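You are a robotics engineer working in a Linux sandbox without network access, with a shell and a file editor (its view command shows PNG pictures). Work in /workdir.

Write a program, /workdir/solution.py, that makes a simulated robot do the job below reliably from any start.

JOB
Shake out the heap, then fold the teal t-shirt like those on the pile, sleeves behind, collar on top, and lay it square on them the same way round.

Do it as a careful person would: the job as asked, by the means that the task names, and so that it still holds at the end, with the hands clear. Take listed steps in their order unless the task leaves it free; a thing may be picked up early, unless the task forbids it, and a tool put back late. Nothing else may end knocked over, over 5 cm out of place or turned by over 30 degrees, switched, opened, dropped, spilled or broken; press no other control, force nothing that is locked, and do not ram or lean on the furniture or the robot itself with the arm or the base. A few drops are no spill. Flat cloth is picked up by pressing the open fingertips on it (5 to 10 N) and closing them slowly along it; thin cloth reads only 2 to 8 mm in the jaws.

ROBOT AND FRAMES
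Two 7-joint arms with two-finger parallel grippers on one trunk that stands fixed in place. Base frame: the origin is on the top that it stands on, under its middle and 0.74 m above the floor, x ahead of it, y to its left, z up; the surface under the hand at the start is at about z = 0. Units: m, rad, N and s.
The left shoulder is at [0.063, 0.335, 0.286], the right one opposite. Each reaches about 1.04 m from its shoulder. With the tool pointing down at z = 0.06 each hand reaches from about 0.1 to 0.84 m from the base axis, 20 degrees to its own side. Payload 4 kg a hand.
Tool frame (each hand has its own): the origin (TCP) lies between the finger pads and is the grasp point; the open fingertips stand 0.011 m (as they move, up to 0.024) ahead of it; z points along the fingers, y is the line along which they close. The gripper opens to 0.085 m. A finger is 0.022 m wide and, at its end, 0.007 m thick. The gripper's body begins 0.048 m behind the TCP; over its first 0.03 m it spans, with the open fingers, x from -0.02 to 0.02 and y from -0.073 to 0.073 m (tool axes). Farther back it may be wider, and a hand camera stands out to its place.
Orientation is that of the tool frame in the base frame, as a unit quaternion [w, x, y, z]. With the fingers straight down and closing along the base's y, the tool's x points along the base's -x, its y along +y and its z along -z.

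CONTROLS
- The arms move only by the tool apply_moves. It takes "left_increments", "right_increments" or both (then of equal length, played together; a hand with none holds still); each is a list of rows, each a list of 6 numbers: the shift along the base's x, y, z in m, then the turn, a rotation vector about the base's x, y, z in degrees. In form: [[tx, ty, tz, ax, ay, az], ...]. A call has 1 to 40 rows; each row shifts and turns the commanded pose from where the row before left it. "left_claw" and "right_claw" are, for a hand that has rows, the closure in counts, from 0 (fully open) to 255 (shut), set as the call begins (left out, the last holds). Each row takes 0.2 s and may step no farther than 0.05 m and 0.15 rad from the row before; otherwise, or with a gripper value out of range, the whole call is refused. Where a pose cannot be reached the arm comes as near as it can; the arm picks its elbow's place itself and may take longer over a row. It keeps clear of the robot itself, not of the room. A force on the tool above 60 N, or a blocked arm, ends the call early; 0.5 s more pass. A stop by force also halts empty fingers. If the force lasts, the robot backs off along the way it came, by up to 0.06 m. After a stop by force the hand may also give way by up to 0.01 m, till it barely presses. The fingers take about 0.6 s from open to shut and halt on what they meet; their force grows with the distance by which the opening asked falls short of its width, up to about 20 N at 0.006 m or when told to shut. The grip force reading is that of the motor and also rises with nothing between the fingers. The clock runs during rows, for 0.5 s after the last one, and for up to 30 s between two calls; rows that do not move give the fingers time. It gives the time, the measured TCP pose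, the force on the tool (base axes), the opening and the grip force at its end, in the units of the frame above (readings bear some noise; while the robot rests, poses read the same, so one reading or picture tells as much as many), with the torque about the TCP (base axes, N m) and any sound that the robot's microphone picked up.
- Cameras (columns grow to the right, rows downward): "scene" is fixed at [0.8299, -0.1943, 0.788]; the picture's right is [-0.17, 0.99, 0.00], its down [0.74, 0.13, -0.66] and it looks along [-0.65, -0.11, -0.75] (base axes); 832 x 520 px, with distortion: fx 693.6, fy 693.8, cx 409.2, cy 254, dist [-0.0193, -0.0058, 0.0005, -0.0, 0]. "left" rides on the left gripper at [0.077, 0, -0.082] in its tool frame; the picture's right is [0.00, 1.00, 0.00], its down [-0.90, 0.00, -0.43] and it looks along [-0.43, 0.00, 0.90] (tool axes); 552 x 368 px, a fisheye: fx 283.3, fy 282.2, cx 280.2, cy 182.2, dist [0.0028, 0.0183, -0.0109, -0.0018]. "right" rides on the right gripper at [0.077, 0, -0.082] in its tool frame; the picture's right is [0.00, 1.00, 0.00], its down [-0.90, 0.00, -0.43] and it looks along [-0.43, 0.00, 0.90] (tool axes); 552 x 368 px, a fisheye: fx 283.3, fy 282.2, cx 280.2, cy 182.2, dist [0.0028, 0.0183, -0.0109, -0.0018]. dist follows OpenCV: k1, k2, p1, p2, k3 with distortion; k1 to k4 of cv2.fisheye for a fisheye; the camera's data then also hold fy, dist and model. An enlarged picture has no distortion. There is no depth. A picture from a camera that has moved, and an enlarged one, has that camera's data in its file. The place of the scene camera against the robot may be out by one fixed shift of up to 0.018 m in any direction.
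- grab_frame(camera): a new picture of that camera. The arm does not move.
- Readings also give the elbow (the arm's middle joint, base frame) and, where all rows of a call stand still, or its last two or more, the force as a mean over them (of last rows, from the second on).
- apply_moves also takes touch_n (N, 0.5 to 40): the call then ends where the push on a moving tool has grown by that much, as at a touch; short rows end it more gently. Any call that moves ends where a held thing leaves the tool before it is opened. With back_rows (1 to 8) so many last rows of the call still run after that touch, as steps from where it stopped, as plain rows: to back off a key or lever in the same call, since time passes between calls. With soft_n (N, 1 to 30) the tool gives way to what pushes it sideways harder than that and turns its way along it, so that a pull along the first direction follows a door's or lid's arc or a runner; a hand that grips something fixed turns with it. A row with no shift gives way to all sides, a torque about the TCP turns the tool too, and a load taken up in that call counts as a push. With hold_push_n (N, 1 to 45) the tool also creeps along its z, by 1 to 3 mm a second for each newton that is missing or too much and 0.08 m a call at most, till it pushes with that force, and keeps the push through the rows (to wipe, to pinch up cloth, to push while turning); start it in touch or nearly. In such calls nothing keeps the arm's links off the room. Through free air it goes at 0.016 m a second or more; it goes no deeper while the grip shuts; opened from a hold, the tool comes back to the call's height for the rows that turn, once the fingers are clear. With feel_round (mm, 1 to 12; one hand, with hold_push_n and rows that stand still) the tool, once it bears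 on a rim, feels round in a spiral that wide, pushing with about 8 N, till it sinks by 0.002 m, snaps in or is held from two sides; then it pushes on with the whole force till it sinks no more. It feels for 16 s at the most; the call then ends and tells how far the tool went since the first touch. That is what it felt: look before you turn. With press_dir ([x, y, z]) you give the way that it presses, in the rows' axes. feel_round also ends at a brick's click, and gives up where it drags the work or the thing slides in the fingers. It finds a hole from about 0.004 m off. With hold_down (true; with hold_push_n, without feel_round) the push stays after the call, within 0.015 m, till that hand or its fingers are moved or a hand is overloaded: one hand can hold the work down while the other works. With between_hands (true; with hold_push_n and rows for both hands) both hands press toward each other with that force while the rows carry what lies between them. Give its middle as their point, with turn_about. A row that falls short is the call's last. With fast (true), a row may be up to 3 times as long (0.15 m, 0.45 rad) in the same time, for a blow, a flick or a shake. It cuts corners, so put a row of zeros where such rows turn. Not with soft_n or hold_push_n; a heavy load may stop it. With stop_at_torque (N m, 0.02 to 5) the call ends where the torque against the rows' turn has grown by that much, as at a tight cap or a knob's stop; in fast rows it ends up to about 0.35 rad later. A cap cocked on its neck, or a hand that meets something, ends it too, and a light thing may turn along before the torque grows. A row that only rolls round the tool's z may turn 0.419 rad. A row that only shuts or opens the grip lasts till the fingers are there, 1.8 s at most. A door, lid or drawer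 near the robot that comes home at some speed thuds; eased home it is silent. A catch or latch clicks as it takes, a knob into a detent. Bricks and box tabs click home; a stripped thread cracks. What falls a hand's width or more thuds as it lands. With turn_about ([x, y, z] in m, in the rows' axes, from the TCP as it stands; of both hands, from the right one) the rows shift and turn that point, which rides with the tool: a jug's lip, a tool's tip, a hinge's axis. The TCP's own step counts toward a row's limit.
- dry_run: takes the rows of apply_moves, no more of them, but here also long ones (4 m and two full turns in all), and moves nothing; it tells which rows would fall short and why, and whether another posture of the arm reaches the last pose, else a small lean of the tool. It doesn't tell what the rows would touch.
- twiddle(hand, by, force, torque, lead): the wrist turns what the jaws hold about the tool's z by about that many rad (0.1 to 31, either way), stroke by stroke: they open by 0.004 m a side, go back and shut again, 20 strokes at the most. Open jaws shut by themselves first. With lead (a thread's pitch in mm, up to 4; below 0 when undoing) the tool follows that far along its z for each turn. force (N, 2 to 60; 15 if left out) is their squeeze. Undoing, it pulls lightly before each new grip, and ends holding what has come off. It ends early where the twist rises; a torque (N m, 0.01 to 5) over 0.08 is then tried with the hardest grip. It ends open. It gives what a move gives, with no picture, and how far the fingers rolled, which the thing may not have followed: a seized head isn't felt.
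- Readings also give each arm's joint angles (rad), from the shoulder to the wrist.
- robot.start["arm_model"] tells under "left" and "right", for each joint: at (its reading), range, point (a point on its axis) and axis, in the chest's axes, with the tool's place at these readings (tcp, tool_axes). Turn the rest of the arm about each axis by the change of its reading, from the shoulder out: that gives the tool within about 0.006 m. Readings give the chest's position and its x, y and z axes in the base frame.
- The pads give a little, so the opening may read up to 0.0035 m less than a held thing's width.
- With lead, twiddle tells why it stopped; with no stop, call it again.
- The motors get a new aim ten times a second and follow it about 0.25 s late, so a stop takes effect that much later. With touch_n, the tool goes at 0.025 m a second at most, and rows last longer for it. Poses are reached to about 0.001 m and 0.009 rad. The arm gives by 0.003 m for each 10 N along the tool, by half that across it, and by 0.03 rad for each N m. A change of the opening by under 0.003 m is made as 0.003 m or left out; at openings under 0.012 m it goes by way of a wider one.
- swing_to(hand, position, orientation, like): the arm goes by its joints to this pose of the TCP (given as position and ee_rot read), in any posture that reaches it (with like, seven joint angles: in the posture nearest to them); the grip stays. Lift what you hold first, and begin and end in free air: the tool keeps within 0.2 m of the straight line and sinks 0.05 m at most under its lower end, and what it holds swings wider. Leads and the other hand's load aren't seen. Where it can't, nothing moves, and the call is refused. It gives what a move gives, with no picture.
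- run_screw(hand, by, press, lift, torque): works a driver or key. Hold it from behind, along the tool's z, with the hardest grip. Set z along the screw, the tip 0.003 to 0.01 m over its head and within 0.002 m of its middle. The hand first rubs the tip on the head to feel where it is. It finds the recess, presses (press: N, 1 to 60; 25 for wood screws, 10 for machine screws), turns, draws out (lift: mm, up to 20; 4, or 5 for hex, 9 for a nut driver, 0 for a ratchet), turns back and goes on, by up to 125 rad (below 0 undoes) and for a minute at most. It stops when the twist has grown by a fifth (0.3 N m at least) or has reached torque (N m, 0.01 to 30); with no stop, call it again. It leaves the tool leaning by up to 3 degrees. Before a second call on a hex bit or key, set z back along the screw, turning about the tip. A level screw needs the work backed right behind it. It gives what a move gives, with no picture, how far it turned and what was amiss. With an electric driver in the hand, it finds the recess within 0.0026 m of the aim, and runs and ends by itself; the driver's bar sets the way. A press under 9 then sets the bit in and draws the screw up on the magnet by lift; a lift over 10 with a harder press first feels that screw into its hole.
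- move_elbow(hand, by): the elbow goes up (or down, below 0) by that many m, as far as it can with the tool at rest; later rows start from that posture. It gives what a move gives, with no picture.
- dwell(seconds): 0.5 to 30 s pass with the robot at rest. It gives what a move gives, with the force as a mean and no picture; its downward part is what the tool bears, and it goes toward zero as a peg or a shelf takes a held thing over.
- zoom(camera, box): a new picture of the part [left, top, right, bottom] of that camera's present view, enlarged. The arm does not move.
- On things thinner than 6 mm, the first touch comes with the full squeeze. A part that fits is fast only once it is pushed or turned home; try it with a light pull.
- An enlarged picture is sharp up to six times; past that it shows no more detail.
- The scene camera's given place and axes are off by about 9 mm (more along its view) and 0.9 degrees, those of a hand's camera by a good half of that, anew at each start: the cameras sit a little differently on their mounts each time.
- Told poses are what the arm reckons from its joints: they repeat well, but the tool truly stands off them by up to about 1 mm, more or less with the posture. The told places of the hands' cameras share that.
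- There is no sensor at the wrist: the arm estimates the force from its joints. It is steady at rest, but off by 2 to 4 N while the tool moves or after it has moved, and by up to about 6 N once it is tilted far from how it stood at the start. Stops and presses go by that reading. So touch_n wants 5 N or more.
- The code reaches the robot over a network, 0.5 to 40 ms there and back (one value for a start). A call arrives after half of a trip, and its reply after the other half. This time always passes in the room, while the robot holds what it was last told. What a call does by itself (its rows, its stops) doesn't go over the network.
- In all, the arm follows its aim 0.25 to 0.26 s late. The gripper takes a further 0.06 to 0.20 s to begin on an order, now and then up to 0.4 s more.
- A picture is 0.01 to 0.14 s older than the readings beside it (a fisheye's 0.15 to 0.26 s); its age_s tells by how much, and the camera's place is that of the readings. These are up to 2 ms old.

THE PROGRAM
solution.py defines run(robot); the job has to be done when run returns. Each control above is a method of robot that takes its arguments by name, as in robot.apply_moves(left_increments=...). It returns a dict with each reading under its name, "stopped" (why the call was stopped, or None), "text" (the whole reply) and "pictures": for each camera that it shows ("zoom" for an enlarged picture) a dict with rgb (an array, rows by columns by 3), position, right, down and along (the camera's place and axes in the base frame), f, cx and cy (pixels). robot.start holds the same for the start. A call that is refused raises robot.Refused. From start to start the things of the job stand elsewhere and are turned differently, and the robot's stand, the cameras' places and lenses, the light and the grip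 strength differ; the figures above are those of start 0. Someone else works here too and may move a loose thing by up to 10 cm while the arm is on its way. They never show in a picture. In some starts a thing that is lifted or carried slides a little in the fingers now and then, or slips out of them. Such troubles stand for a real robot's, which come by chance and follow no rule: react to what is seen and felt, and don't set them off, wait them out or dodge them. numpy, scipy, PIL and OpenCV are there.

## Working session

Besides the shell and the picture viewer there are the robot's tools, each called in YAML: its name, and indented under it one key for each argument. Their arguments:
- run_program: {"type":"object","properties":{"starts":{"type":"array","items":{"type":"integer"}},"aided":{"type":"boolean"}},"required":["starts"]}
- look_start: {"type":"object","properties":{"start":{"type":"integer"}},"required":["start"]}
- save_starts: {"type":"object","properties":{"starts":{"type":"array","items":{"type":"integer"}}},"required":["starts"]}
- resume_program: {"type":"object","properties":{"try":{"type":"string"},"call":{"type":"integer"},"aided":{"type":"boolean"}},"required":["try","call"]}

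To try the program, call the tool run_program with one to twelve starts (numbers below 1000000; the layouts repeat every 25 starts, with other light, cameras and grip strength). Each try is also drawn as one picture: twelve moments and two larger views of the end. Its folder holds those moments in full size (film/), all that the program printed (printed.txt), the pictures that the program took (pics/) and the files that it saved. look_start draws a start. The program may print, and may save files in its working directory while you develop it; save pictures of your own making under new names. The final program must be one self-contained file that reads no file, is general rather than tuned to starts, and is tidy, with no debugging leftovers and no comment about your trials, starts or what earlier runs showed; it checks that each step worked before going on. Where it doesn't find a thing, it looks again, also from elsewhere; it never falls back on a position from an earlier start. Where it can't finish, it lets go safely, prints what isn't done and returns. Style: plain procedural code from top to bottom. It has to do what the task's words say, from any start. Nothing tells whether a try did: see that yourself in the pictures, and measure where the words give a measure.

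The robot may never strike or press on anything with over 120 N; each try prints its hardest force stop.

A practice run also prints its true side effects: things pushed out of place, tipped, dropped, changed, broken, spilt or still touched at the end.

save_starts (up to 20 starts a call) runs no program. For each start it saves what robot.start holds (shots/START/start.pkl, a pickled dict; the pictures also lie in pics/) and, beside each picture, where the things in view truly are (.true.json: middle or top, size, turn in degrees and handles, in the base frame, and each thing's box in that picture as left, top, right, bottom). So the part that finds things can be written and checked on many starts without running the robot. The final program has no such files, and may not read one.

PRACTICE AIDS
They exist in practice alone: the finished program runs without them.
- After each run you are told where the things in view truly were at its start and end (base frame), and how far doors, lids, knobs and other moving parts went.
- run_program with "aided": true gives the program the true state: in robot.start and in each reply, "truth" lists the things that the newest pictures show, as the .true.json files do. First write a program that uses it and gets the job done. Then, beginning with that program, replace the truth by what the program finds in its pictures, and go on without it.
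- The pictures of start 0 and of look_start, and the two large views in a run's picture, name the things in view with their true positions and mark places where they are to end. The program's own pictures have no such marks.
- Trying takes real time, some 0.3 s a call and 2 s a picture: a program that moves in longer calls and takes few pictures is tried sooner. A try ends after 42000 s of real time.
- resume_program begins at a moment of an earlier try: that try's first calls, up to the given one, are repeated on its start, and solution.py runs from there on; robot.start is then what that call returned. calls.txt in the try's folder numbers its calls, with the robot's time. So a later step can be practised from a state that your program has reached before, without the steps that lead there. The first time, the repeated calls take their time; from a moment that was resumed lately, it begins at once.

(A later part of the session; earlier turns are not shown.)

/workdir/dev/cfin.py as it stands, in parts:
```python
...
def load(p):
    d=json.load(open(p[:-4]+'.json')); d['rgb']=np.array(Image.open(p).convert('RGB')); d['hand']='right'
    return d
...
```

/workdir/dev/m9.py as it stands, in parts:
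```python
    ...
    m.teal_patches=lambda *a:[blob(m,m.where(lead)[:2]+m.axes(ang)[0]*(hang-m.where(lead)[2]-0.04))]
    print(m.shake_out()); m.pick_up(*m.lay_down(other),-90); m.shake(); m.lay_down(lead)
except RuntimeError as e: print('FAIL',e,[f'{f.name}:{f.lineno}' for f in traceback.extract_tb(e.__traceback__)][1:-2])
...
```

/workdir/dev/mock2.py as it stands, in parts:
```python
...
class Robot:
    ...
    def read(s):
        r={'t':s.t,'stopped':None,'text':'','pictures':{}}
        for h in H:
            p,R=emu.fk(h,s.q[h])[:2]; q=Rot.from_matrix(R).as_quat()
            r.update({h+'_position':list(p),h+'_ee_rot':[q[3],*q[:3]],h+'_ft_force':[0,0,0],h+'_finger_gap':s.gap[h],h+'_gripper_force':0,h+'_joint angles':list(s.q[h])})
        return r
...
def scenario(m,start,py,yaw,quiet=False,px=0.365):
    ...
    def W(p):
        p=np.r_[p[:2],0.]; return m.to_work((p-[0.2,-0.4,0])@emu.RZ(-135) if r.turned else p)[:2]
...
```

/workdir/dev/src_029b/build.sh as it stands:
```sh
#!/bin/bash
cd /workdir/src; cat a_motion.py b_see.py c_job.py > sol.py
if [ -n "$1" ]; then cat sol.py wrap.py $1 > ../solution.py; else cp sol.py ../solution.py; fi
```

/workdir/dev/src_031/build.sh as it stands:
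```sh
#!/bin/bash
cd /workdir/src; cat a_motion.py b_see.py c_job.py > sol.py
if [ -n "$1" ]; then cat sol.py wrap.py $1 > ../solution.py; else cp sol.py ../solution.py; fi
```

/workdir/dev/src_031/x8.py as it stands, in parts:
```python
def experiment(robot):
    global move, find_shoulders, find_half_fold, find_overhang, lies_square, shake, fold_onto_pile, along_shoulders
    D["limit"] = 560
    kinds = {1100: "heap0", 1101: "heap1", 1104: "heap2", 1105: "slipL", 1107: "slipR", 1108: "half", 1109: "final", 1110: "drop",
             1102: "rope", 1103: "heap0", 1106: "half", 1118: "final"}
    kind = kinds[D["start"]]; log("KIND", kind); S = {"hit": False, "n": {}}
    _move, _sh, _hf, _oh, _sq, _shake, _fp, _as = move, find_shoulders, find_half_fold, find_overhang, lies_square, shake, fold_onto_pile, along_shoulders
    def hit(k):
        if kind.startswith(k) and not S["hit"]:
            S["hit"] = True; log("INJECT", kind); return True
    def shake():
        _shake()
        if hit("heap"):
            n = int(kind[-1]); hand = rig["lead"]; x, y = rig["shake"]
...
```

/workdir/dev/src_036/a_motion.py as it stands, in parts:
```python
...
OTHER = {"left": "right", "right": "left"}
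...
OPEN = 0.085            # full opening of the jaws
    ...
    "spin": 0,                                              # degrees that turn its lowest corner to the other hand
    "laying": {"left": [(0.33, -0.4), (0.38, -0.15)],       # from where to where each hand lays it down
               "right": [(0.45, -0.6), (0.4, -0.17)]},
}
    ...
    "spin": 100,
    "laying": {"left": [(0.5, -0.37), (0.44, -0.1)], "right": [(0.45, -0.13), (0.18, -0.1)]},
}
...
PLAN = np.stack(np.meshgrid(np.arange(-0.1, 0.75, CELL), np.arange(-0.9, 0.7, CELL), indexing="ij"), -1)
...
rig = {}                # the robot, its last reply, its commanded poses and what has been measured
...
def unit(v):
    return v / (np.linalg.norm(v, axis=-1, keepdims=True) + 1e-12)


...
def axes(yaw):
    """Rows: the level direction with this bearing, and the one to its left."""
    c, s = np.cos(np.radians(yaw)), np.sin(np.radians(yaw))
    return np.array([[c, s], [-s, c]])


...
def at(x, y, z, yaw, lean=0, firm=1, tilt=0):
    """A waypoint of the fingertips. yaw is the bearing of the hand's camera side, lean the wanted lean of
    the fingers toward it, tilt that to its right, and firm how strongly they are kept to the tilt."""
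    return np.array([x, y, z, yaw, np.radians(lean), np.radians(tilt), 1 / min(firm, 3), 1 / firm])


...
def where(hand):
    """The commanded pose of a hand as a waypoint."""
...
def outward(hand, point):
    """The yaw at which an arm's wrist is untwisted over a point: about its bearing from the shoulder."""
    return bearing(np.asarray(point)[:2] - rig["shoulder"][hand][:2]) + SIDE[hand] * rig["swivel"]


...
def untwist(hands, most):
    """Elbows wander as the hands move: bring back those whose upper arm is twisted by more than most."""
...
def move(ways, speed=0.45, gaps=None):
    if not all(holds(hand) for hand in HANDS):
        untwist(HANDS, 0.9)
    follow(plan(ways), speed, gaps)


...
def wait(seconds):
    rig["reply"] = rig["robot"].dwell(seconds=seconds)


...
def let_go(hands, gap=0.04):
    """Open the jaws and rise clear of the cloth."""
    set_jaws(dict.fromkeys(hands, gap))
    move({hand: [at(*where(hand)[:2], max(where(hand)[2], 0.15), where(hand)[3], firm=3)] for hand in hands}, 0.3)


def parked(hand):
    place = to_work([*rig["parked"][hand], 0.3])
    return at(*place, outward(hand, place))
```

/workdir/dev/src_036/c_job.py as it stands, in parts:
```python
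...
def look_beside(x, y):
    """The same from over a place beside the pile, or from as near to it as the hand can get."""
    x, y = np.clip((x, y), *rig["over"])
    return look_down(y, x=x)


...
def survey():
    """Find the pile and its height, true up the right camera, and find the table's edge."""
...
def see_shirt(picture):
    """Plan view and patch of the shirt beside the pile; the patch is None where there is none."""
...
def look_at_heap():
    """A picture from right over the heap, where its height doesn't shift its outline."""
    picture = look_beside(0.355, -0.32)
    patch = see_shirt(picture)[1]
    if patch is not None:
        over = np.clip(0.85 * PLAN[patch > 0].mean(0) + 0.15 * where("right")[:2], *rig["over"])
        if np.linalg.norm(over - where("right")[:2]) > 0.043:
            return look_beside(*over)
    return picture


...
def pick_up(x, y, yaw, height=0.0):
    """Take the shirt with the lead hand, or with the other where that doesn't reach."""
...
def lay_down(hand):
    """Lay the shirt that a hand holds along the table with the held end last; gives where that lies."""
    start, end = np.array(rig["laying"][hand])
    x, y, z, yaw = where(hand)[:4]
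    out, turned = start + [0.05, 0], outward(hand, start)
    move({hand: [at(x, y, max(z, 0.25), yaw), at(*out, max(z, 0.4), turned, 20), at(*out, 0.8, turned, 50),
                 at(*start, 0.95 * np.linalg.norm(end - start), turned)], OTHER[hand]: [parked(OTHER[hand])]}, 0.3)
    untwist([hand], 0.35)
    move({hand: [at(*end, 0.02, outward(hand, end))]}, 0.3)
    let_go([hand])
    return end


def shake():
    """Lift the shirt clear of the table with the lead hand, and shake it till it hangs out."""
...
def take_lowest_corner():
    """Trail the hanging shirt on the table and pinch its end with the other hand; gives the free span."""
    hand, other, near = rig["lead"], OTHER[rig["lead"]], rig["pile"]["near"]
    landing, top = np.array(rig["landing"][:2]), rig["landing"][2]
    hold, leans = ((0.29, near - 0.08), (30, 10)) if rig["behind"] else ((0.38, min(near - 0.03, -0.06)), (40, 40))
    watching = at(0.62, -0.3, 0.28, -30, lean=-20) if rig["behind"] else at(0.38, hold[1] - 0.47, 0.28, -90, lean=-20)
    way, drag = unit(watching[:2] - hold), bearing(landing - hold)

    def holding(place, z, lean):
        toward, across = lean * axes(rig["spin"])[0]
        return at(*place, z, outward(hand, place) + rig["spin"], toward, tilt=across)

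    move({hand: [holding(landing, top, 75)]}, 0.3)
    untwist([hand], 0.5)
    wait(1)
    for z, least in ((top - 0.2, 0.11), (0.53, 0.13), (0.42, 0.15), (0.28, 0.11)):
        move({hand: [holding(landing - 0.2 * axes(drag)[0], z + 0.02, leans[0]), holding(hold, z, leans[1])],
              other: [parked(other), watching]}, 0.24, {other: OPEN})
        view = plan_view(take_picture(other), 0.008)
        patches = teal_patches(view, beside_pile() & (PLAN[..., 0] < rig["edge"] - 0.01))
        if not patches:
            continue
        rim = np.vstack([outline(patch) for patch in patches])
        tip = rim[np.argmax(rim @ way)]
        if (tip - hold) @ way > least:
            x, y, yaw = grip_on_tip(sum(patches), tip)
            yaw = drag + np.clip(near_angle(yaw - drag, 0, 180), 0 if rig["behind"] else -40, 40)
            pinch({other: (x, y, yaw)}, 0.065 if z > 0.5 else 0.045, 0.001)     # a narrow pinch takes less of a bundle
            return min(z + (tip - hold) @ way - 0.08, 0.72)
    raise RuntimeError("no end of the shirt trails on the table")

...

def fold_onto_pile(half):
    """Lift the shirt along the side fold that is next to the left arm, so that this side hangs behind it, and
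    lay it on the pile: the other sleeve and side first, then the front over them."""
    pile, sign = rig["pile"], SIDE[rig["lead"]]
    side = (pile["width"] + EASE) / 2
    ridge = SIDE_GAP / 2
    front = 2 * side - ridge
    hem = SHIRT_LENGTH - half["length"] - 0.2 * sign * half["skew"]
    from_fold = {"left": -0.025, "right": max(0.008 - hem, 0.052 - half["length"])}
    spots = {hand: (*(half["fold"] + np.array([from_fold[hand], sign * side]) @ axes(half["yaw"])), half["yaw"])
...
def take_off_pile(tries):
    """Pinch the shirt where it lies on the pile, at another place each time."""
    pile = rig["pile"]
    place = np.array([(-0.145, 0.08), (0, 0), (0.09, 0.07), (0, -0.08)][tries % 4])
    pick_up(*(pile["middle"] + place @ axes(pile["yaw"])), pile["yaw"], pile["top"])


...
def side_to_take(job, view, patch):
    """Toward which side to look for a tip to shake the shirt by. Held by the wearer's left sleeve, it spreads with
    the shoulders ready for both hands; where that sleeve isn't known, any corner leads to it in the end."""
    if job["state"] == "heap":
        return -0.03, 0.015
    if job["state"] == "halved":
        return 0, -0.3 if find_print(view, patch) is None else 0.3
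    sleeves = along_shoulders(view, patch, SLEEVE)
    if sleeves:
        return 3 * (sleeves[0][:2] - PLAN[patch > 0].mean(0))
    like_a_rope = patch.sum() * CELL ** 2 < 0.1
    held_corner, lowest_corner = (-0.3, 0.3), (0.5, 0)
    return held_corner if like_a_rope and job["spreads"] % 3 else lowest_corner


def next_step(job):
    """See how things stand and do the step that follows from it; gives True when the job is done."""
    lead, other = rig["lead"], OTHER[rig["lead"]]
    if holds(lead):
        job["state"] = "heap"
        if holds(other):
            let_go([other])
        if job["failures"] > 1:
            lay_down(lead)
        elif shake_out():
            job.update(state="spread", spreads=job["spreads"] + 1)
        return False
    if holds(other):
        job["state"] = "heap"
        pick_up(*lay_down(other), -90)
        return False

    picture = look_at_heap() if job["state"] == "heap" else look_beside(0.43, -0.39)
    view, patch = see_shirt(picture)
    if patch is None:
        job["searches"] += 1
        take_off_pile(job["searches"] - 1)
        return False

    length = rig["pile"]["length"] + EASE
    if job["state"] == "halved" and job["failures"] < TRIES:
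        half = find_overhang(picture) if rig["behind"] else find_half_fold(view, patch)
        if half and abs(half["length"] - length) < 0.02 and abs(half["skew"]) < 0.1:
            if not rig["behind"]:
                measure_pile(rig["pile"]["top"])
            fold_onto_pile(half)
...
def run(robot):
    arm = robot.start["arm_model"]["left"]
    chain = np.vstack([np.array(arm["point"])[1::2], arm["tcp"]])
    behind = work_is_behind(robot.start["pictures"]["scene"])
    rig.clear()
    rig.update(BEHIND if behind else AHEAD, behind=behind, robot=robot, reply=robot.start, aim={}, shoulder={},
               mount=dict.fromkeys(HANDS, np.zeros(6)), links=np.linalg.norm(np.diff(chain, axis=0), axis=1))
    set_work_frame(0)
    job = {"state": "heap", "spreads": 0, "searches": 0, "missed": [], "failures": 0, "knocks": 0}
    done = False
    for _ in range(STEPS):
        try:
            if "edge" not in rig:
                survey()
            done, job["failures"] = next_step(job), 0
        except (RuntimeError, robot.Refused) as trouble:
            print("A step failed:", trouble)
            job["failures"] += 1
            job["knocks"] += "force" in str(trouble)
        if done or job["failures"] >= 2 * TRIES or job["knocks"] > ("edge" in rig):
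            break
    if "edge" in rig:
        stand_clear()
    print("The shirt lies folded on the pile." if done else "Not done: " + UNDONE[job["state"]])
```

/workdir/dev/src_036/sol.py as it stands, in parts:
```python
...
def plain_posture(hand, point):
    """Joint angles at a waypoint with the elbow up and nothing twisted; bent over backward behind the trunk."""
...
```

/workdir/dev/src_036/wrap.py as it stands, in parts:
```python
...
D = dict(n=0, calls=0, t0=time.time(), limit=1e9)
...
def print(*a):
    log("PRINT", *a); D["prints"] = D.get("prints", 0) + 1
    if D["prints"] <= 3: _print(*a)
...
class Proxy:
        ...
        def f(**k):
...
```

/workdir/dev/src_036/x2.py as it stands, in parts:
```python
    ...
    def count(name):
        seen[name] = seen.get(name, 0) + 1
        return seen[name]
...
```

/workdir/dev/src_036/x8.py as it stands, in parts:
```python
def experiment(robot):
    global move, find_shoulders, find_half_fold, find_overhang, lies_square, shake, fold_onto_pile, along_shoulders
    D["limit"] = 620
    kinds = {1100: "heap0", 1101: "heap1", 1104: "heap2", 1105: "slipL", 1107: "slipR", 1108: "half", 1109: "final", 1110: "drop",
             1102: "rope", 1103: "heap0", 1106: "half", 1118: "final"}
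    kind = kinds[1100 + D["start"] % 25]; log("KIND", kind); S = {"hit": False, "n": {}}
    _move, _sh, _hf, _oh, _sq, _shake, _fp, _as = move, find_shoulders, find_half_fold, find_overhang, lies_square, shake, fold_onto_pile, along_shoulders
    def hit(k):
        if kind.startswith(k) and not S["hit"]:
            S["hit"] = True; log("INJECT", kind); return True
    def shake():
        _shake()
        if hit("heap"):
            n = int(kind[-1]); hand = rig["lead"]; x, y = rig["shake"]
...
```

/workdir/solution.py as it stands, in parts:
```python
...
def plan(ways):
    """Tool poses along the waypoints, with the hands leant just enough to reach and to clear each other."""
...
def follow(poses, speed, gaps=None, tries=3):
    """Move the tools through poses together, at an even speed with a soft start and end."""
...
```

```bash
cd /workdir/src; python - <<'EOF'
def sub(f,o,n):
    c=open(f).read(); assert c.count(o)==1,(f,o,c.count(o)); open(f,'w').write(c.replace(o,n))
A,C='a_motion.py','c_job.py'
sub(A,'''    "laying": {"left": [(0.33, -0.4), (0.38, -0.15)],       # from where to where each hand lays it down
               "right": [(0.45, -0.6), (0.4, -0.17)]},''','''    "laying": {"left": [(-0.24, -0.4), (-0.2, -0.15)],      # where each hand lays it down, x from the table's edge
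               "right": [(-0.16, -0.6), (-0.19, -0.17)]},''')
sub(A,'''{"left": [(0.5, -0.37), (0.44, -0.1)], "right": [(0.45, -0.13), (0.18, -0.1)]},''','''{"left": [(-0.15, -0.37), (-0.15, -0.1)], "right": [(-0.19, -0.13), (-0.44, -0.1)]},''')
sub(C,'''    """Lay the shirt that a hand holds along the table with the held end last; gives where that lies."""
    start, end = np.array(rig["laying"][hand])
    x, y, z, yaw = where(hand)[:4]
    out, turned = start + [0.05, 0], outward(hand, start)
    move({hand: [at(x, y, max(z, 0.25), yaw), at(*out, max(z, 0.4), turned, 20), at(*out, 0.8, turned, 50),
                 at(*start, 0.95 * np.linalg.norm(end - start), turned)], OTHER[hand]: [parked(OTHER[hand])]}, 0.3)
''','''    """Lay the shirt that a hand holds along the table; gives where its loose end and its held end lie."""
    start, end = np.array(rig["laying"][hand]) + [rig["edge"], 0]
    x, y, z, yaw = where(hand)[:4]
    out, turned = start + [0.05, 0], outward(hand, start)
    move({hand: [at(x, y, max(z, 0.25), yaw), at(*out, max(z, 0.4), turned, 20), at(*out, 0.8, turned, 50)],
          OTHER[hand]: [parked(OTHER[hand])]}, 0.3)
    wait(1)
    move({hand: [at(*start, 0.95 * np.linalg.norm(end - start), turned)]}, 0.3)
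''')
sub(C,'''    let_go([hand])
    return end
''','''    let_go([hand])
    return start, end
''')
sub(C,'''    """Trail the hanging shirt on the table and pinch its end with the other hand; gives the free span."""''',
'''    """Trail the hanging shirt on the table and pinch its end with the other hand; gives the free span.
    While no end shows, it is trailed again, lower and straight away from the watching hand."""''')
sub(C,'''    move({hand: [holding(landing, top, 75)]}, 0.3)
    untwist([hand], 0.5)
    wait(1)
    for z, least in ((top - 0.2, 0.11), (0.53, 0.13), (0.42, 0.15), (0.28, 0.11)):
        move({hand: [holding(landing - 0.2 * axes(drag)[0], z + 0.02, leans[0]), holding(hold, z, leans[1])],
              other: [parked(other), watching]}, 0.24, {other: OPEN})
''','''    for z, least in ((top - 0.2, 0.11), (0.53, 0.13), (0.42, 0.15), (0.28, 0.11)):
        move({hand: [holding(landing, min(z + 0.27, top), 75)], other: [parked(other)]}, 0.3)
        untwist([hand], 0.5)
        wait(1)
        move({hand: [holding(landing + 0.2 * unit(hold - landing), z + 0.02, leans[0]), holding(hold, z, leans[1])],
              other: [parked(other), watching]}, 0.24, {other: OPEN})
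        landing = hold + np.linalg.norm(landing - hold) * way
''')
sub(C,'''    picture = look_beside(0.355, -0.32)
    patch = see_shirt(picture)[1]
    if patch is not None:
        over = np.clip(0.85 * PLAN[patch > 0].mean(0) + 0.15 * where("right")[:2], *rig["over"])
        if np.linalg.norm(over - where("right")[:2]) > 0.043:
            return look_beside(*over)
    return picture
''','''    for place in ((0.355, -0.32), *rig["over"]):
        picture = look_beside(*place)
        patch = see_shirt(picture)[1]
        if patch is not None:
            over = np.clip(0.85 * PLAN[patch > 0].mean(0) + 0.15 * where("right")[:2], *rig["over"])
            return look_beside(*over) if np.linalg.norm(over - where("right")[:2]) > 0.043 else picture
    return picture
''')
sub(C,"[(-0.145, 0.08), (0, 0)","[(-0.162, 0.07), (0, 0)")
sub(C,'''        return -0.03, 0.015
''','''        return job["side"]
''')
sub(C,'''            lay_down(lead)
        elif''','''            job["side"] = 0.4 * np.subtract(*lay_down(lead))
        elif''')
sub(C,"pick_up(*lay_down(other), -90)","pick_up(*lay_down(other)[1], -90)")
sub(C,'''        job["searches"] += 1
        take_off_pile(job["searches"] - 1)
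''','''        job["state"] = "heap"
        if not job["carried"]:
            raise RuntimeError("the shirt is not in sight")
        take_off_pile(job["failures"])
''')
sub(C,'''            fold_onto_pile(half)
''','''            job["carried"] = True
            fold_onto_pile(half)
''')
sub(C,'''    job = {"state": "heap", "spreads": 0, "searches": 0, "missed": [], "failures": 0, "knocks": 0}''',
'''    job = {"state": "heap", "side": (-0.03, 0.015), "missed": [], "carried": False,
           "spreads": 0, "failures": 0, "knocks": 0}''')
EOF
./build.sh; cd ../dev; python names.py; sed -i 's/m.lay_down(other),-90/m.lay_down(other)[1],-90/' m9.py
cat > m10.py <<'EOF'
from mock2 import *
m=load('/workdir/src/sol.py'); start,py,yaw=int(sys.argv[1]),float(sys.argv[2]),float(sys.argv[3]); r=scenario(m,start,py,yaw,True)
def tr(f):
    try: f()
    except RuntimeError as e: print('FAIL',e,[f'{f.name}:{f.lineno}' for f in traceback.extract_tb(e.__traceback__)][1:])
m.survey(); m.pick_up(*r.W([0.04,-0.08] if r.turned else [0.15,-0.09]),130); lead=m.rig['lead']; other=m.OTHER[lead]
m.teal_patches=lambda *a:[]
m.shake(); r.quiet=False
tr(m.take_lowest_corner); tr(lambda:m.lay_down(lead)); tr(m.look_at_heap)
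r.quiet=True; tr(lambda:m.pick_up(*r.W([0.54,-0.5]),0)); r.quiet=False; tr(lambda:m.pick_up(*m.lay_down(other)[1],-90)); m.let_go([lead]); tr(lambda:m.take_off_pile(0)); tr(m.shake)
EOF
python m10.py 2 0.13 0 | grep -v " pinch " | sed 's/wall [0-9.]* //' | cut -c1-215
```

```text
unused: []
 32 t= 70.9 take_lowest_ r 8 gap 0.33 lamp 0.22 mast 0.242 0.040 lim j6 0.66 j4 0.39 [0.68 -0.43 0.32] 0 [0.6 -0.2 -2.4 1.6 -0.2 1.4 -0.3] [0.5 -0.13 0.84] 70 [-0.3 -0.3 -2.1 0.4 -0.8 1.3 1.4]
 33 t= 75.8 take_lowest_ r17 gap 0.34 lamp 0.23 mast 0.242 0.044 lim j3 0.36 j6 0.14 [0.62 -0.3  0.3 ] 12 [0.2 -0.4 -2.7 1.5 0.1 1.3 1.5] [0.28 -0.09 0.65] 27 [0.6 -0.1 -1.9 0.7 -0.  1.9 1.4]
 34 t= 78.3 take_lowest_ r10 gap 0.28 lamp 0.23 mast 0.242 0.057 lim j3 0.38 j6 0.17 [0.68 -0.43 0.32] 4 [0.5 -0.3 -2.4 1.5 -0.2 1.5 -0.2] [0.47 -0.2  0.81] 67 [0. -0.4 -1.9 0.4 -0.1 1.4 1.4]
 35 t= 83.4 take_lowest_ r18 gap 0.28 lamp 0.26 mast 0.242 0.059 lim j3 0.35 j6 0.30 [0.62 -0.3  0.3 ] 13 [0.2 -0.4 -2.7 1.5 0.1 1.3 1.5] [0.28 -0.09 0.55] 19 [0.8 -0.2 -1.8 1.1 -0.  1.7 1.3]
 36 t= 85.9 take_lowest_ r10 gap 0.24 lamp 0.32 mast 0.242 0.074 lim j3 0.37 j6 0.32 [0.68 -0.43 0.32] 4 [0.5 -0.3 -2.4 1.5 -0.2 1.5 -0.2] [0.47 -0.2  0.7 ] 57 [0.2 -0.4 -1.8 0.7 -0.1 1.3 1.4]
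 37 t= 91.0 take_lowest_ r18 gap 0.25 lamp 0.33 mast 0.242 0.075 lim j3 0.35 j6 0.61 [0.62 -0.3  0.3 ] 13 [0.2 -0.4 -2.7 1.5 0.1 1.3 1.5] [0.28 -0.09 0.44] 17 [1. -0.1 -1.6 1.5 0.1 1.4 1.2]
 38 t= 93.5 take_lowest_ r10 gap 0.23 lamp 0.43 mast 0.242 0.090 lim j3 0.36 j6 0.63 [0.68 -0.43 0.32] 4 [0.5 -0.3 -2.4 1.5 -0.2 1.5 -0.2] [0.47 -0.2  0.56] 56 [0.6 -0.3 -1.7 1.3 0.2 0.9 1.1]
 39 t= 98.6 take_lowest_ r18 gap 0.24 lamp 0.45 mast 0.242 0.095 lim j3 0.34 j4 0.66 [0.62 -0.3  0.3 ] 13 [0.2 -0.4 -2.7 1.5 0.1 1.3 1.5] [0.28 -0.09 0.3 ] 17 [0.8 -0.2 -1.8 1.9 0.  1.  1.2]
FAIL no end of the shirt trails on the table ['take_lowest_corner:861']
 40 t=104.1 lay_down     r25 gap 0.26 lamp 0.22 mast 0.242 0.080 lim j3 0.36 j6 0.37 [0.68 -0.43 0.32] 0 [0.6 -0.2 -2.4 1.6 -0.2 1.4 -0.3] [0.41 -0.13 0.81] 63 [0.3 -0.4 -1.3 0.4 -0.6 1.6 -0.2]
 41 t=107.8 lay_down     r11 gap 0.28 lamp 0.23 mast 0.242 0.078 lim j3 0.64 j6 0.50 [0.68 -0.43 0.32] 0 [0.6 -0.2 -2.4 1.6 -0.2 1.4 -0.3] [0.38 -0.13 0.26] 13 [0.3 -0.7 -1.6 1.7 -0.7 1.2 0.2]
 42 t=109.7 lay_down     r 7 gap 0.30 lamp 0.54 mast 0.242 0.122 lim j3 0.64 j4 0.09 [0.68 -0.43 0.32] 0 [0.6 -0.2 -2.4 1.6 -0.2 1.4 -0.3] [0.14 -0.1  0.04] 4 [0.4 -0.7 -2.  2.4 -1.1 0.7 0.7]
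 44 t=111.5 let_go       r 3 gap 0.49 lamp 0.53 mast 0.242 0.183 lim j3 0.64 j4 0.12 [0.68 -0.43 0.32] 0 [0.6 -0.2 -2.4 1.6 -0.2 1.4 -0.3] [0.14 -0.1  0.17] 1 [0.9 -0.5 -1.5 2.3 -0.6 1.  0.3]
 45 t=113.0 look_down    r 5 gap 0.36 lamp 0.41 mast 0.242 0.079 lim j3 0.64 j6 0.32 [0.68 -0.43 0.32] 0 [0.6 -0.2 -2.4 1.6 -0.2 1.4 -0.3] [0.33 -0.1  0.48] 13 [0.4 -0.4 -1.6 1.1 -0.5 1.7 0.2]
 47 t=114.6 look_down    r 2 gap 0.42 lamp 0.40 mast 0.242 0.131 lim j3 0.64 j6 0.35 [0.68 -0.43 0.32] 0 [0.6 -0.2 -2.4 1.6 -0.2 1.4 -0.3] [0.33 0.  0.48] 15 [0.5 -0.4 -1.7 1.1 -0.4 1.7 -0.1]
 61 t=133.8 lay_down     r19 gap 0.51 lamp 0.49 mast 0.087 0.242 lim j4 0.14 j6 0.42 [0.48 -0.39 0.81] 59 [1.4 -0.3 -0.7 0.6 -0.2 1.8 -0.3] [0.2 0.19 0.32] 0 [0.7 -0.6 -2.  1.2 -0.6 1.6 -0. ]
 62 t=137.3 lay_down     r10 gap 0.42 lamp 0.50 mast 0.070 0.242 lim j6 0.30 j6 0.42 [0.43 -0.37 0.28] 12 [1.4 -0.2 -1.  2.1 -0.1 1. -0.4] [0.2 0.19 0.32] 0 [0.7 -0.6 -2.  1.2 -0.6 1.6 -0. ]
 63 t=139.4 lay_down     r 8 gap 0.28 lamp 0.53 mast -0.058 0.242 lim j4 0.49 j6 0.42 [0.43 -0.1  0.04] 4 [2.  1. -0.7 1.4 0.8 1. -1.1] [0.2 0.19 0.32] 0 [0.7 -0.6 -2.  1.2 -0.6 1.6 -0. ] <<<<
 64 t=140.1 set_jaws     r 1 gap 0.28 lamp 0.53 mast -0.058 0.242 lim j1 1.01 j6 0.42 [0.43 -0.1  0.04] 4 [2.  1. -0.7 1.4 0.8 1. -1.1] [0.2 0.19 0.32] 0 [0.7 -0.6 -2.  1.2 -0.6 1.6 -0. ] <<<<
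 65 t=141.2 let_go       r 3 gap 0.23 lamp 0.53 mast -0.057 0.242 lim j6 0.73 j6 0.42 [0.43 -0.1  0.17] 1 [2.  0.9 -0.8 1.2 0.6 1.3 -0.9] [0.2 0.19 0.32] 0 [0.7 -0.6 -2.  1.2 -0.6 1.6 -0. ] <<<<
 66 t=149.0 untwist      swing d0.41 off0.04 BAD gap 0.19 lamp 0.45 mast -0.075 0.242 lim j3 0.62 j6 0.42 [0.43 -0.1  0.17] 1 [-0.4 -0.8 -2.4 1.2 -0.5 1.3 -0.1] [0.2 0.19 0.32] 0 [0.7 -0.6 -2.  1.2 -0.6 1.6 -0. ] <<
 67 t=150.9 pick_up      r 7 gap 0.21 lamp 0.54 mast 0.125 0.162 lim j3 0.49 j6 0.34 [0.68 -0.43 0.32] 0 [0.5 -0.2 -2.6 1.6 -0.1 1.4 -0.3] [0.43 -0.1  0.27] 0 [0. -0.9 -1.7 1.3 -0.9 1.7 -1.1]
 69 t=154.4 untwist      swing d0.02 off0.04 gap 0.28 lamp 0.56 mast 0.242 0.165 lim j3 0.49 j6 0.56 [0.68 -0.43 0.32] 0 [0.5 -0.2 -2.6 1.6 -0.1 1.4 -0.3] [0.43 -0.1  0.16] 0 [-0.2 -0.7 -2.4 1.5 -0.5 1.2 -1.3]
 81 t=164.0 let_go       r 2 gap 0.28 lamp 0.56 mast 0.242 0.164 lim j3 0.49 j3 0.67 [0.68 -0.43 0.32] 0 [0.5 -0.2 -2.6 1.6 -0.1 1.4 -0.3] [0.42 -0.1  0.17] 0 [-0.2 -0.7 -2.3 1.5 -0.5 1.2 -1.3]
 82 t=165.7 pick_up      r 6 gap 0.31 lamp 0.50 mast 0.242 0.180 lim j3 0.49 j3 0.35 [0.68 -0.43 0.32] 0 [0.5 -0.2 -2.6 1.6 -0.1 1.4 -0.3] [0.2 0.2 0.27] 0 [0.4 -0.5 -2.7 1.3 -0.2 1.3 -0.8]
 84 t=168.4 untwist      swing d0.01 off0.05 gap 0.55 lamp 0.52 mast 0.242 0.242 lim j3 0.49 j3 0.33 [0.68 -0.43 0.32] 0 [0.5 -0.2 -2.6 1.6 -0.1 1.4 -0.3] [0.2 0.2 0.19] 0 [0.6 -0.7 -2.3 1.5 -0.5 1.2 -0.5]
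 95 t=179.7 shake        r14 gap 0.44 lamp 0.22 mast 0.242 0.129 lim j3 0.49 j6 0.13 [0.68 -0.43 0.32] 0 [0.5 -0.2 -2.6 1.6 -0.1 1.4 -0.3] [0.42 -0.08 0.89] 78 [0.4 -0.3 -1.9 0.4 0.  1.3 -0.4]
 96 t=182.6 shake        r12 gap 0.40 lamp 0.22 mast 0.242 0.121 lim j3 0.49 j4 0.40 [0.68 -0.43 0.32] 0 [0.5 -0.2 -2.6 1.6 -0.1 1.4 -0.3] [0.42 -0.08 0.89] 78 [0.4 -0.3 -1.8 0.4 -0.  1.3 -0.4]
```

```bash
cd /workdir/runs; grep -hE "lay_down|untwist" 036_start1602/log.txt 036_start1606/log.txt 036_start1603/log.txt 029_start1106/log.txt| grep -v "let_go" | sed 's/ F\[[^]]*\]//g; s/^\[[0-9]*s //; s/  */ /g' | cut -c1-190 | head -24; grep -h -A2 "lay_down<" 036_start1606/log.txt | grep swing | sed 's/ F\[[^]]*\]//g; s/^\[[0-9]*s //; s/  */ /g' | cut -c1-190; cd ../dev; cat > pp.py <<'EOF'
from mock2 import *
m=load('/workdir/src/sol.py'); r=scenario(m,2,0.13,0,True); m.survey(); print(m.rig['shoulder'])
for p in [(0.54,-0.5,0.25),(0.55,-0.37,0.8),(0.48,-0.37,0.8),(0.48,-0.3,0.8),(0.48,-0.25,0.8),(0.5,-0.37,0.26),(0.43,-0.37,0.26),(0.43,-0.3,0.2),(0.43,-0.1,0.02)]:
    print(p,m.plain_posture('left',m.at(*p,m.outward('left',p),55 if p[2]>0.7 else 0)))
EOF
python pp.py
```

```text
t=164.7 c86] lay_down<next_step | l [ 0.5 -0.373 0.287] g3.6/27 q[ 0.9 -0.6 -1.2 2. -0.6 1.3 0.2] | r [0.2 0.194 0.324] g85.1/0 q[ 0.8 -0.8 -1.7 1.2 -0.8 1.8 0.1]
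t=166.8 c87] lay_down<next_step | l [ 0.44 -0.1 0.044] g3.6/27 q[-0.2 -1.1 -2. 1.4 -1.1 1.2 0.2] | r [0.2 0.194 0.324] g85.1/0 q[ 0.8 -0.8 -1.7 1.2 -0.8 1.8 0.1]
t=396.7 c203] lay_down<next_step | l [ 0.501 -0.374 0.286] g7.5/16 q[ 0.8 -0.7 -1.1 2. -0.7 1.4 0.4] | r [0.208 0.194 0.324] g85.2/0 q[ 0.8 -0.8 -1.6 1.2 -0.9 1.8 0.2]
t=398.9 c204] lay_down<next_step | l [ 0.441 -0.1 0.049] g8.1/15 q[-0.2 -1.2 -1.9 1.3 -1.1 1.3 0.2] | r [0.208 0.194 0.324] g85.2/0 q[ 0.8 -0.8 -1.6 1.2 -0.9 1.8 0.2]
t=489.3 c249] lay_down<next_step | l [ 0.499 -0.375 0.285] g3.2/34 q[ 0.9 -0.6 -1.2 2. -0.6 1.3 0.3] | r [0.207 0.194 0.325] g40.0/0 q[ 0.8 -0.7 -1.8 1.2 -0.7 1.7 0.1]
t=491.6 c250] lay_down<next_step | l [ 0.44 -0.101 0.042] g3.2/35 q[-0.2 -1.2 -2. 1.4 -1.1 1.2 0.2] | r [0.207 0.194 0.325] g40.0/0 q[ 0.8 -0.7 -1.8 1.2 -0.7 1.7 0.1]
t=586.1 c295] lay_down<next_step | l [ 0.498 -0.375 0.286] g4.0/35 q[ 1. -0.5 -1.2 2. -0.5 1.2 0.1] | r [0.207 0.194 0.325] g40.0/0 q[ 0.8 -0.7 -1.8 1.2 -0.7 1.7 0.1]
t=588.4 c296] lay_down<next_step | l [ 0.438 -0.102 0.043] g4.0/34 q[-0.2 -1.1 -2. 1.4 -1. 1.2 0.2] | r [0.207 0.194 0.325] g40.0/0 q[ 0.8 -0.7 -1.8 1.2 -0.7 1.7 0.1]
t=193.7 c96] lay_down<next_step | l [ 0.5 -0.375 0.287] g5.6/5 q[ 0.9 -0. -1.9 1.9 0.1 1. -0.6] | r [0.222 0.195 0.326] g40.3/0 q[ 0.8 -0.7 -1.8 1.2 -0.7 1.7 0.1]
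t=199.3 c98] lay_down<next_step | l [ 0.44 -0.101 0.043] g5.6/5 q[-0.3 -1.1 -2.1 1.3 -1. 1.2 0.1] | r [0.222 0.195 0.326] g40.3/0 q[ 0.8 -0.7 -1.8 1.2 -0.7 1.7 0.1]
t=322.2 c149] lay_down<next_step | l [ 0.679 -0.448 0.323] g84.9/0 q[ 1. -0.6 -1.5 1.6 -0.6 1.6 0.2] | r [ 0.446 -0.128 0.282] g4.7/43 q[ 0.1 -0.9 -1.6 1.4 -0.9 1.5 0.2]
t=326.6 c151] lay_down<next_step | l [ 0.679 -0.448 0.323] g84.9/0 q[ 1. -0.6 -1.5 1.6 -0.6 1.6 0.2] | r [ 0.178 -0.1 0.044] g4.7/43 q[-0. -0.5 -2.6 2.5 -0.9 0.3 0.5]
t=290.0 c142] lay_down<next_step | l [ 0.501 -0.355 0.274] g4.7/32 q[ 0.6 -0.1 -2. 1.9 0. 1. -0.5] | r [0.21 0.194 0.324] g85.3/0 q[ 0.7 -0.6 -2.2 1.2 -0.4 1.6 -0.1]
t=294.1 c144] lay_down<next_step | l [ 0.44 -0.101 0.043] g4.7/32 q[-0.3 -1.1 -2.1 1.4 -0.9 1.1 0.1] | r [0.21 0.194 0.324] g85.3/0 q[ 0.7 -0.6 -2.2 1.2 -0.4 1.6 -0.1]
{'left': array([ 0.39, -0.68,  0.29]), 'right': array([-0.08, -0.21,  0.29])}
(0.54, -0.5, 0.25) [ 1.68 -0.38 -0.99  2.1  -0.33  1.27  0.01]
(0.55, -0.37, 0.8) [ 1.08 -0.14 -2.14  0.31  0.68  1.99 -0.41]
(0.48, -0.37, 0.8) [ 1.27 -0.12 -1.89  0.37  0.79  2.02 -0.45]
(0.48, -0.3, 0.8) [ 0.3  -0.24 -2.51  0.12  0.56  2.02 -0.35]
(0.48, -0.25, 0.8) [ 0.1  -0.29 -2.54  0.1   0.43  1.96 -0.36]
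(0.5, -0.37, 0.26) [ 0.75 -0.37 -1.57  1.86 -0.39  1.3  -0.04]
(0.43, -0.37, 0.26) [ 0.63 -0.36 -1.47  1.9  -0.38  1.29 -0.03]
(0.43, -0.3, 0.2) [ 0.15 -0.47 -1.96  1.85 -0.48  1.15 -0.01]
(0.43, -0.1, 0.02) [-0.4  -0.99 -2.5   1.34 -0.62  1.02 -0.1 ]
```

```bash
cd /workdir/src; python - <<'EOF'
c=open('c_job.py').read()
o='''    untwist([hand], 0.35)
    move({hand: [at(*end'''
assert o in c
open('c_job.py','w').write(c.replace(o,o.replace('0.35','0')))
EOF
./build.sh; cd ../dev; for a in "2 0.13 0" "2 0.16 2" "0 0.067 0" "0 0.14 3"; do echo == $a; python m10.py $a | grep -E "<<<<|FAIL" | sed 's/wall [0-9.]* //' | cut -c1-200; done; for a in "2 0.13 0 0.7 -33" "2 0.13 0 0.62 -50" "2 0.15 0 0.45 -33"  "0 0.1 0 0.62 -90" "0 0.13 0 0.45 -80"; do python m9.py $a | cut -c1-150; done;  (python mock2.py 0 0.1 2 q; python mock2.py 2 0.155 0 q) 2>&1 | cut -c1-100 | tail -5
```

```text
== 2 0.13 0
FAIL no end of the shirt trails on the table ['take_lowest_corner:861']
== 2 0.16 2
FAIL no end of the shirt trails on the table ['take_lowest_corner:861']
== 0 0.067 0
FAIL no end of the shirt trails on the table ['take_lowest_corner:861']
== 0 0.14 3
FAIL no end of the shirt trails on the table ['take_lowest_corner:861']
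True
['2', '0.13', '0', '0.7', '-33'] t 157
 46 t= 95.9 shake_out    r16 gap 0.15 wall 0.12 lamp 0.32 mast 0.103 0.047 lim j3 -0.28 j6 0.06 [0.72 -0.68 0.54] 11 [0.6 0. -3.3 1.1 0.  1.8 0.2] [0.
 47 t=100.6 shake_out    r21 gap 0.32 wall 0.12 lamp 0.46 mast 0.054 0.060 lim j3 -0.26 j4 0.09 [0.23 -0.55 0.1 ] 8 [0.4 0.8 -1.5 2.4 0.9 0.9 0.6] [0.
 50 t=106.9 lay_down     r20 gap 0.34 wall 0.08 lamp 0.49 mast 0.073 0.240 lim j3 -0.80 j4 0.31 [0.48 -0.39 0.81] 59 [-0.5 0.1 -3.9 0.6 1.  1.9 -0.7] 
 51 t=115.9 untwist      swing d0.04 off0.20 gap 0.55 wall 0.11 lamp 0.48 mast 0.069 0.242 lim j3 -0.80 j6 0.33 [0.48 -0.39 0.81] 59 [1.9 -0.1 -1.3 0.
False
['2', '0.13', '0', '0.62', '-50'] t 165
 51 t=109.6 lay_down     r24 gap 0.22 wall 0.11 lamp 0.49 mast 0.073 0.184 lim j3 -0.09 j6 0.35 [0.48 -0.39 0.81] 59 [0.4 0. -3.1 0.6 1.2 2. -0.8] [0.
 52 t=116.6 untwist      swing d0.02 off0.20 gap 0.55 wall 0.11 lamp 0.49 mast 0.089 0.242 lim j3 -0.09 j6 0.35 [0.48 -0.39 0.81] 59 [1.9 -0.1 -1.3 0.
False
['2', '0.15', '0', '0.45', '-33'] t 163
 52 t=114.8 lay_down     r24 gap 0.22 wall 0.12 lamp 0.49 mast 0.088 0.203 lim j3 -0.36 j6 0.40 [0.48 -0.39 0.81] 59 [0.1 0. -3.4 0.6 1.2 2. -0.8] [0.
 53 t=122.5 untwist      swing d0.03 off0.20 gap 0.55 wall 0.12 lamp 0.49 mast 0.085 0.242 lim j3 -0.36 j6 0.40 [0.48 -0.39 0.81] 59 [1.9 -0.1 -1.3 0.
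False
['0', '0.1', '0', '0.62', '-90'] t 113

False
['0', '0.13', '0', '0.45', '-80'] t 125

0 0.1 2.0 t 126

2 0.155 0.0 t 151
 44 t= 88.8 shake_out    r17 gap 0.18 wall 0.12 lamp 0.25 mast 0.117 0.046 lim j3 -0.34 j6 0.07 [0.7
 45 t= 93.7 shake_out    r22 gap 0.34 wall 0.12 lamp 0.46 mast 0.054 0.067 lim j3 -0.34 j4 0.08 [0.2
```

```bash
cd /workdir/src; python - <<'EOF'
c=open('c_job.py').read()
o='''    move({hand: [at(*start, 0.95 * np.linalg.norm(end - start), turned)]}, 0.3)'''
assert o in c
open('c_job.py','w').write(c.replace(o,'''    follow(plan({hand: [at(*start, 0.95 * np.linalg.norm(end - start), turned)]}), 0.3)'''))
x=open('x8.py').read()
a=x.index('    kinds = {'); b=x.index('    kind = kinds')
x=x[:a]+'''    kinds = {1702: "rope", 1703: "heap0", 1706: "half", 1718: "final", 1727: "slipL", 1728: "slipR", 1731: "heap1", 1743: "drop",
             1700: "final", 1701: "half", 1704: "heap1", 1705: "slipR"}
'''+x[b:]
x=x.replace('kinds[1100 + D["start"] % 25]','kinds[D["start"]]').replace('= 620','= 760')
open('x8.py','w').write(x)
EOF
./build.sh; cd ../dev; python names.py; awk 'length>120' ../solution.py; python m10.py 2 0.13 0 | grep -E "<<<<|FAIL" | cut -c1-150; python m9.py 2 0.15 0 0.45 -33 | cut -c1-150; cd ../src; ./build.sh x8.py
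```

```text
unused: []
FAIL no end of the shirt trails on the table ['take_lowest_corner:861']
False
['2', '0.15', '0', '0.45', '-33'] t 156
 52 t=114.8 lay_down     r24 gap 0.22 wall 0.12 lamp 0.49 mast 0.088 0.203 lim j3 -0.36 j6 0.40 [0.48 -0.39 0.81] 59 [0.1 0. -3.4 0.6 1.2 2. -0.8] [0.
 53 t=118.3 lay_down     r10 gap 0.42 wall 0.12 lamp 0.50 mast 0.071 0.242 lim j3 -0.28 j6 0.40 [0.43 -0.37 0.28] 12 [0.1 0.1 -2.5 2.1 0.2 1. -0.7] [0
```

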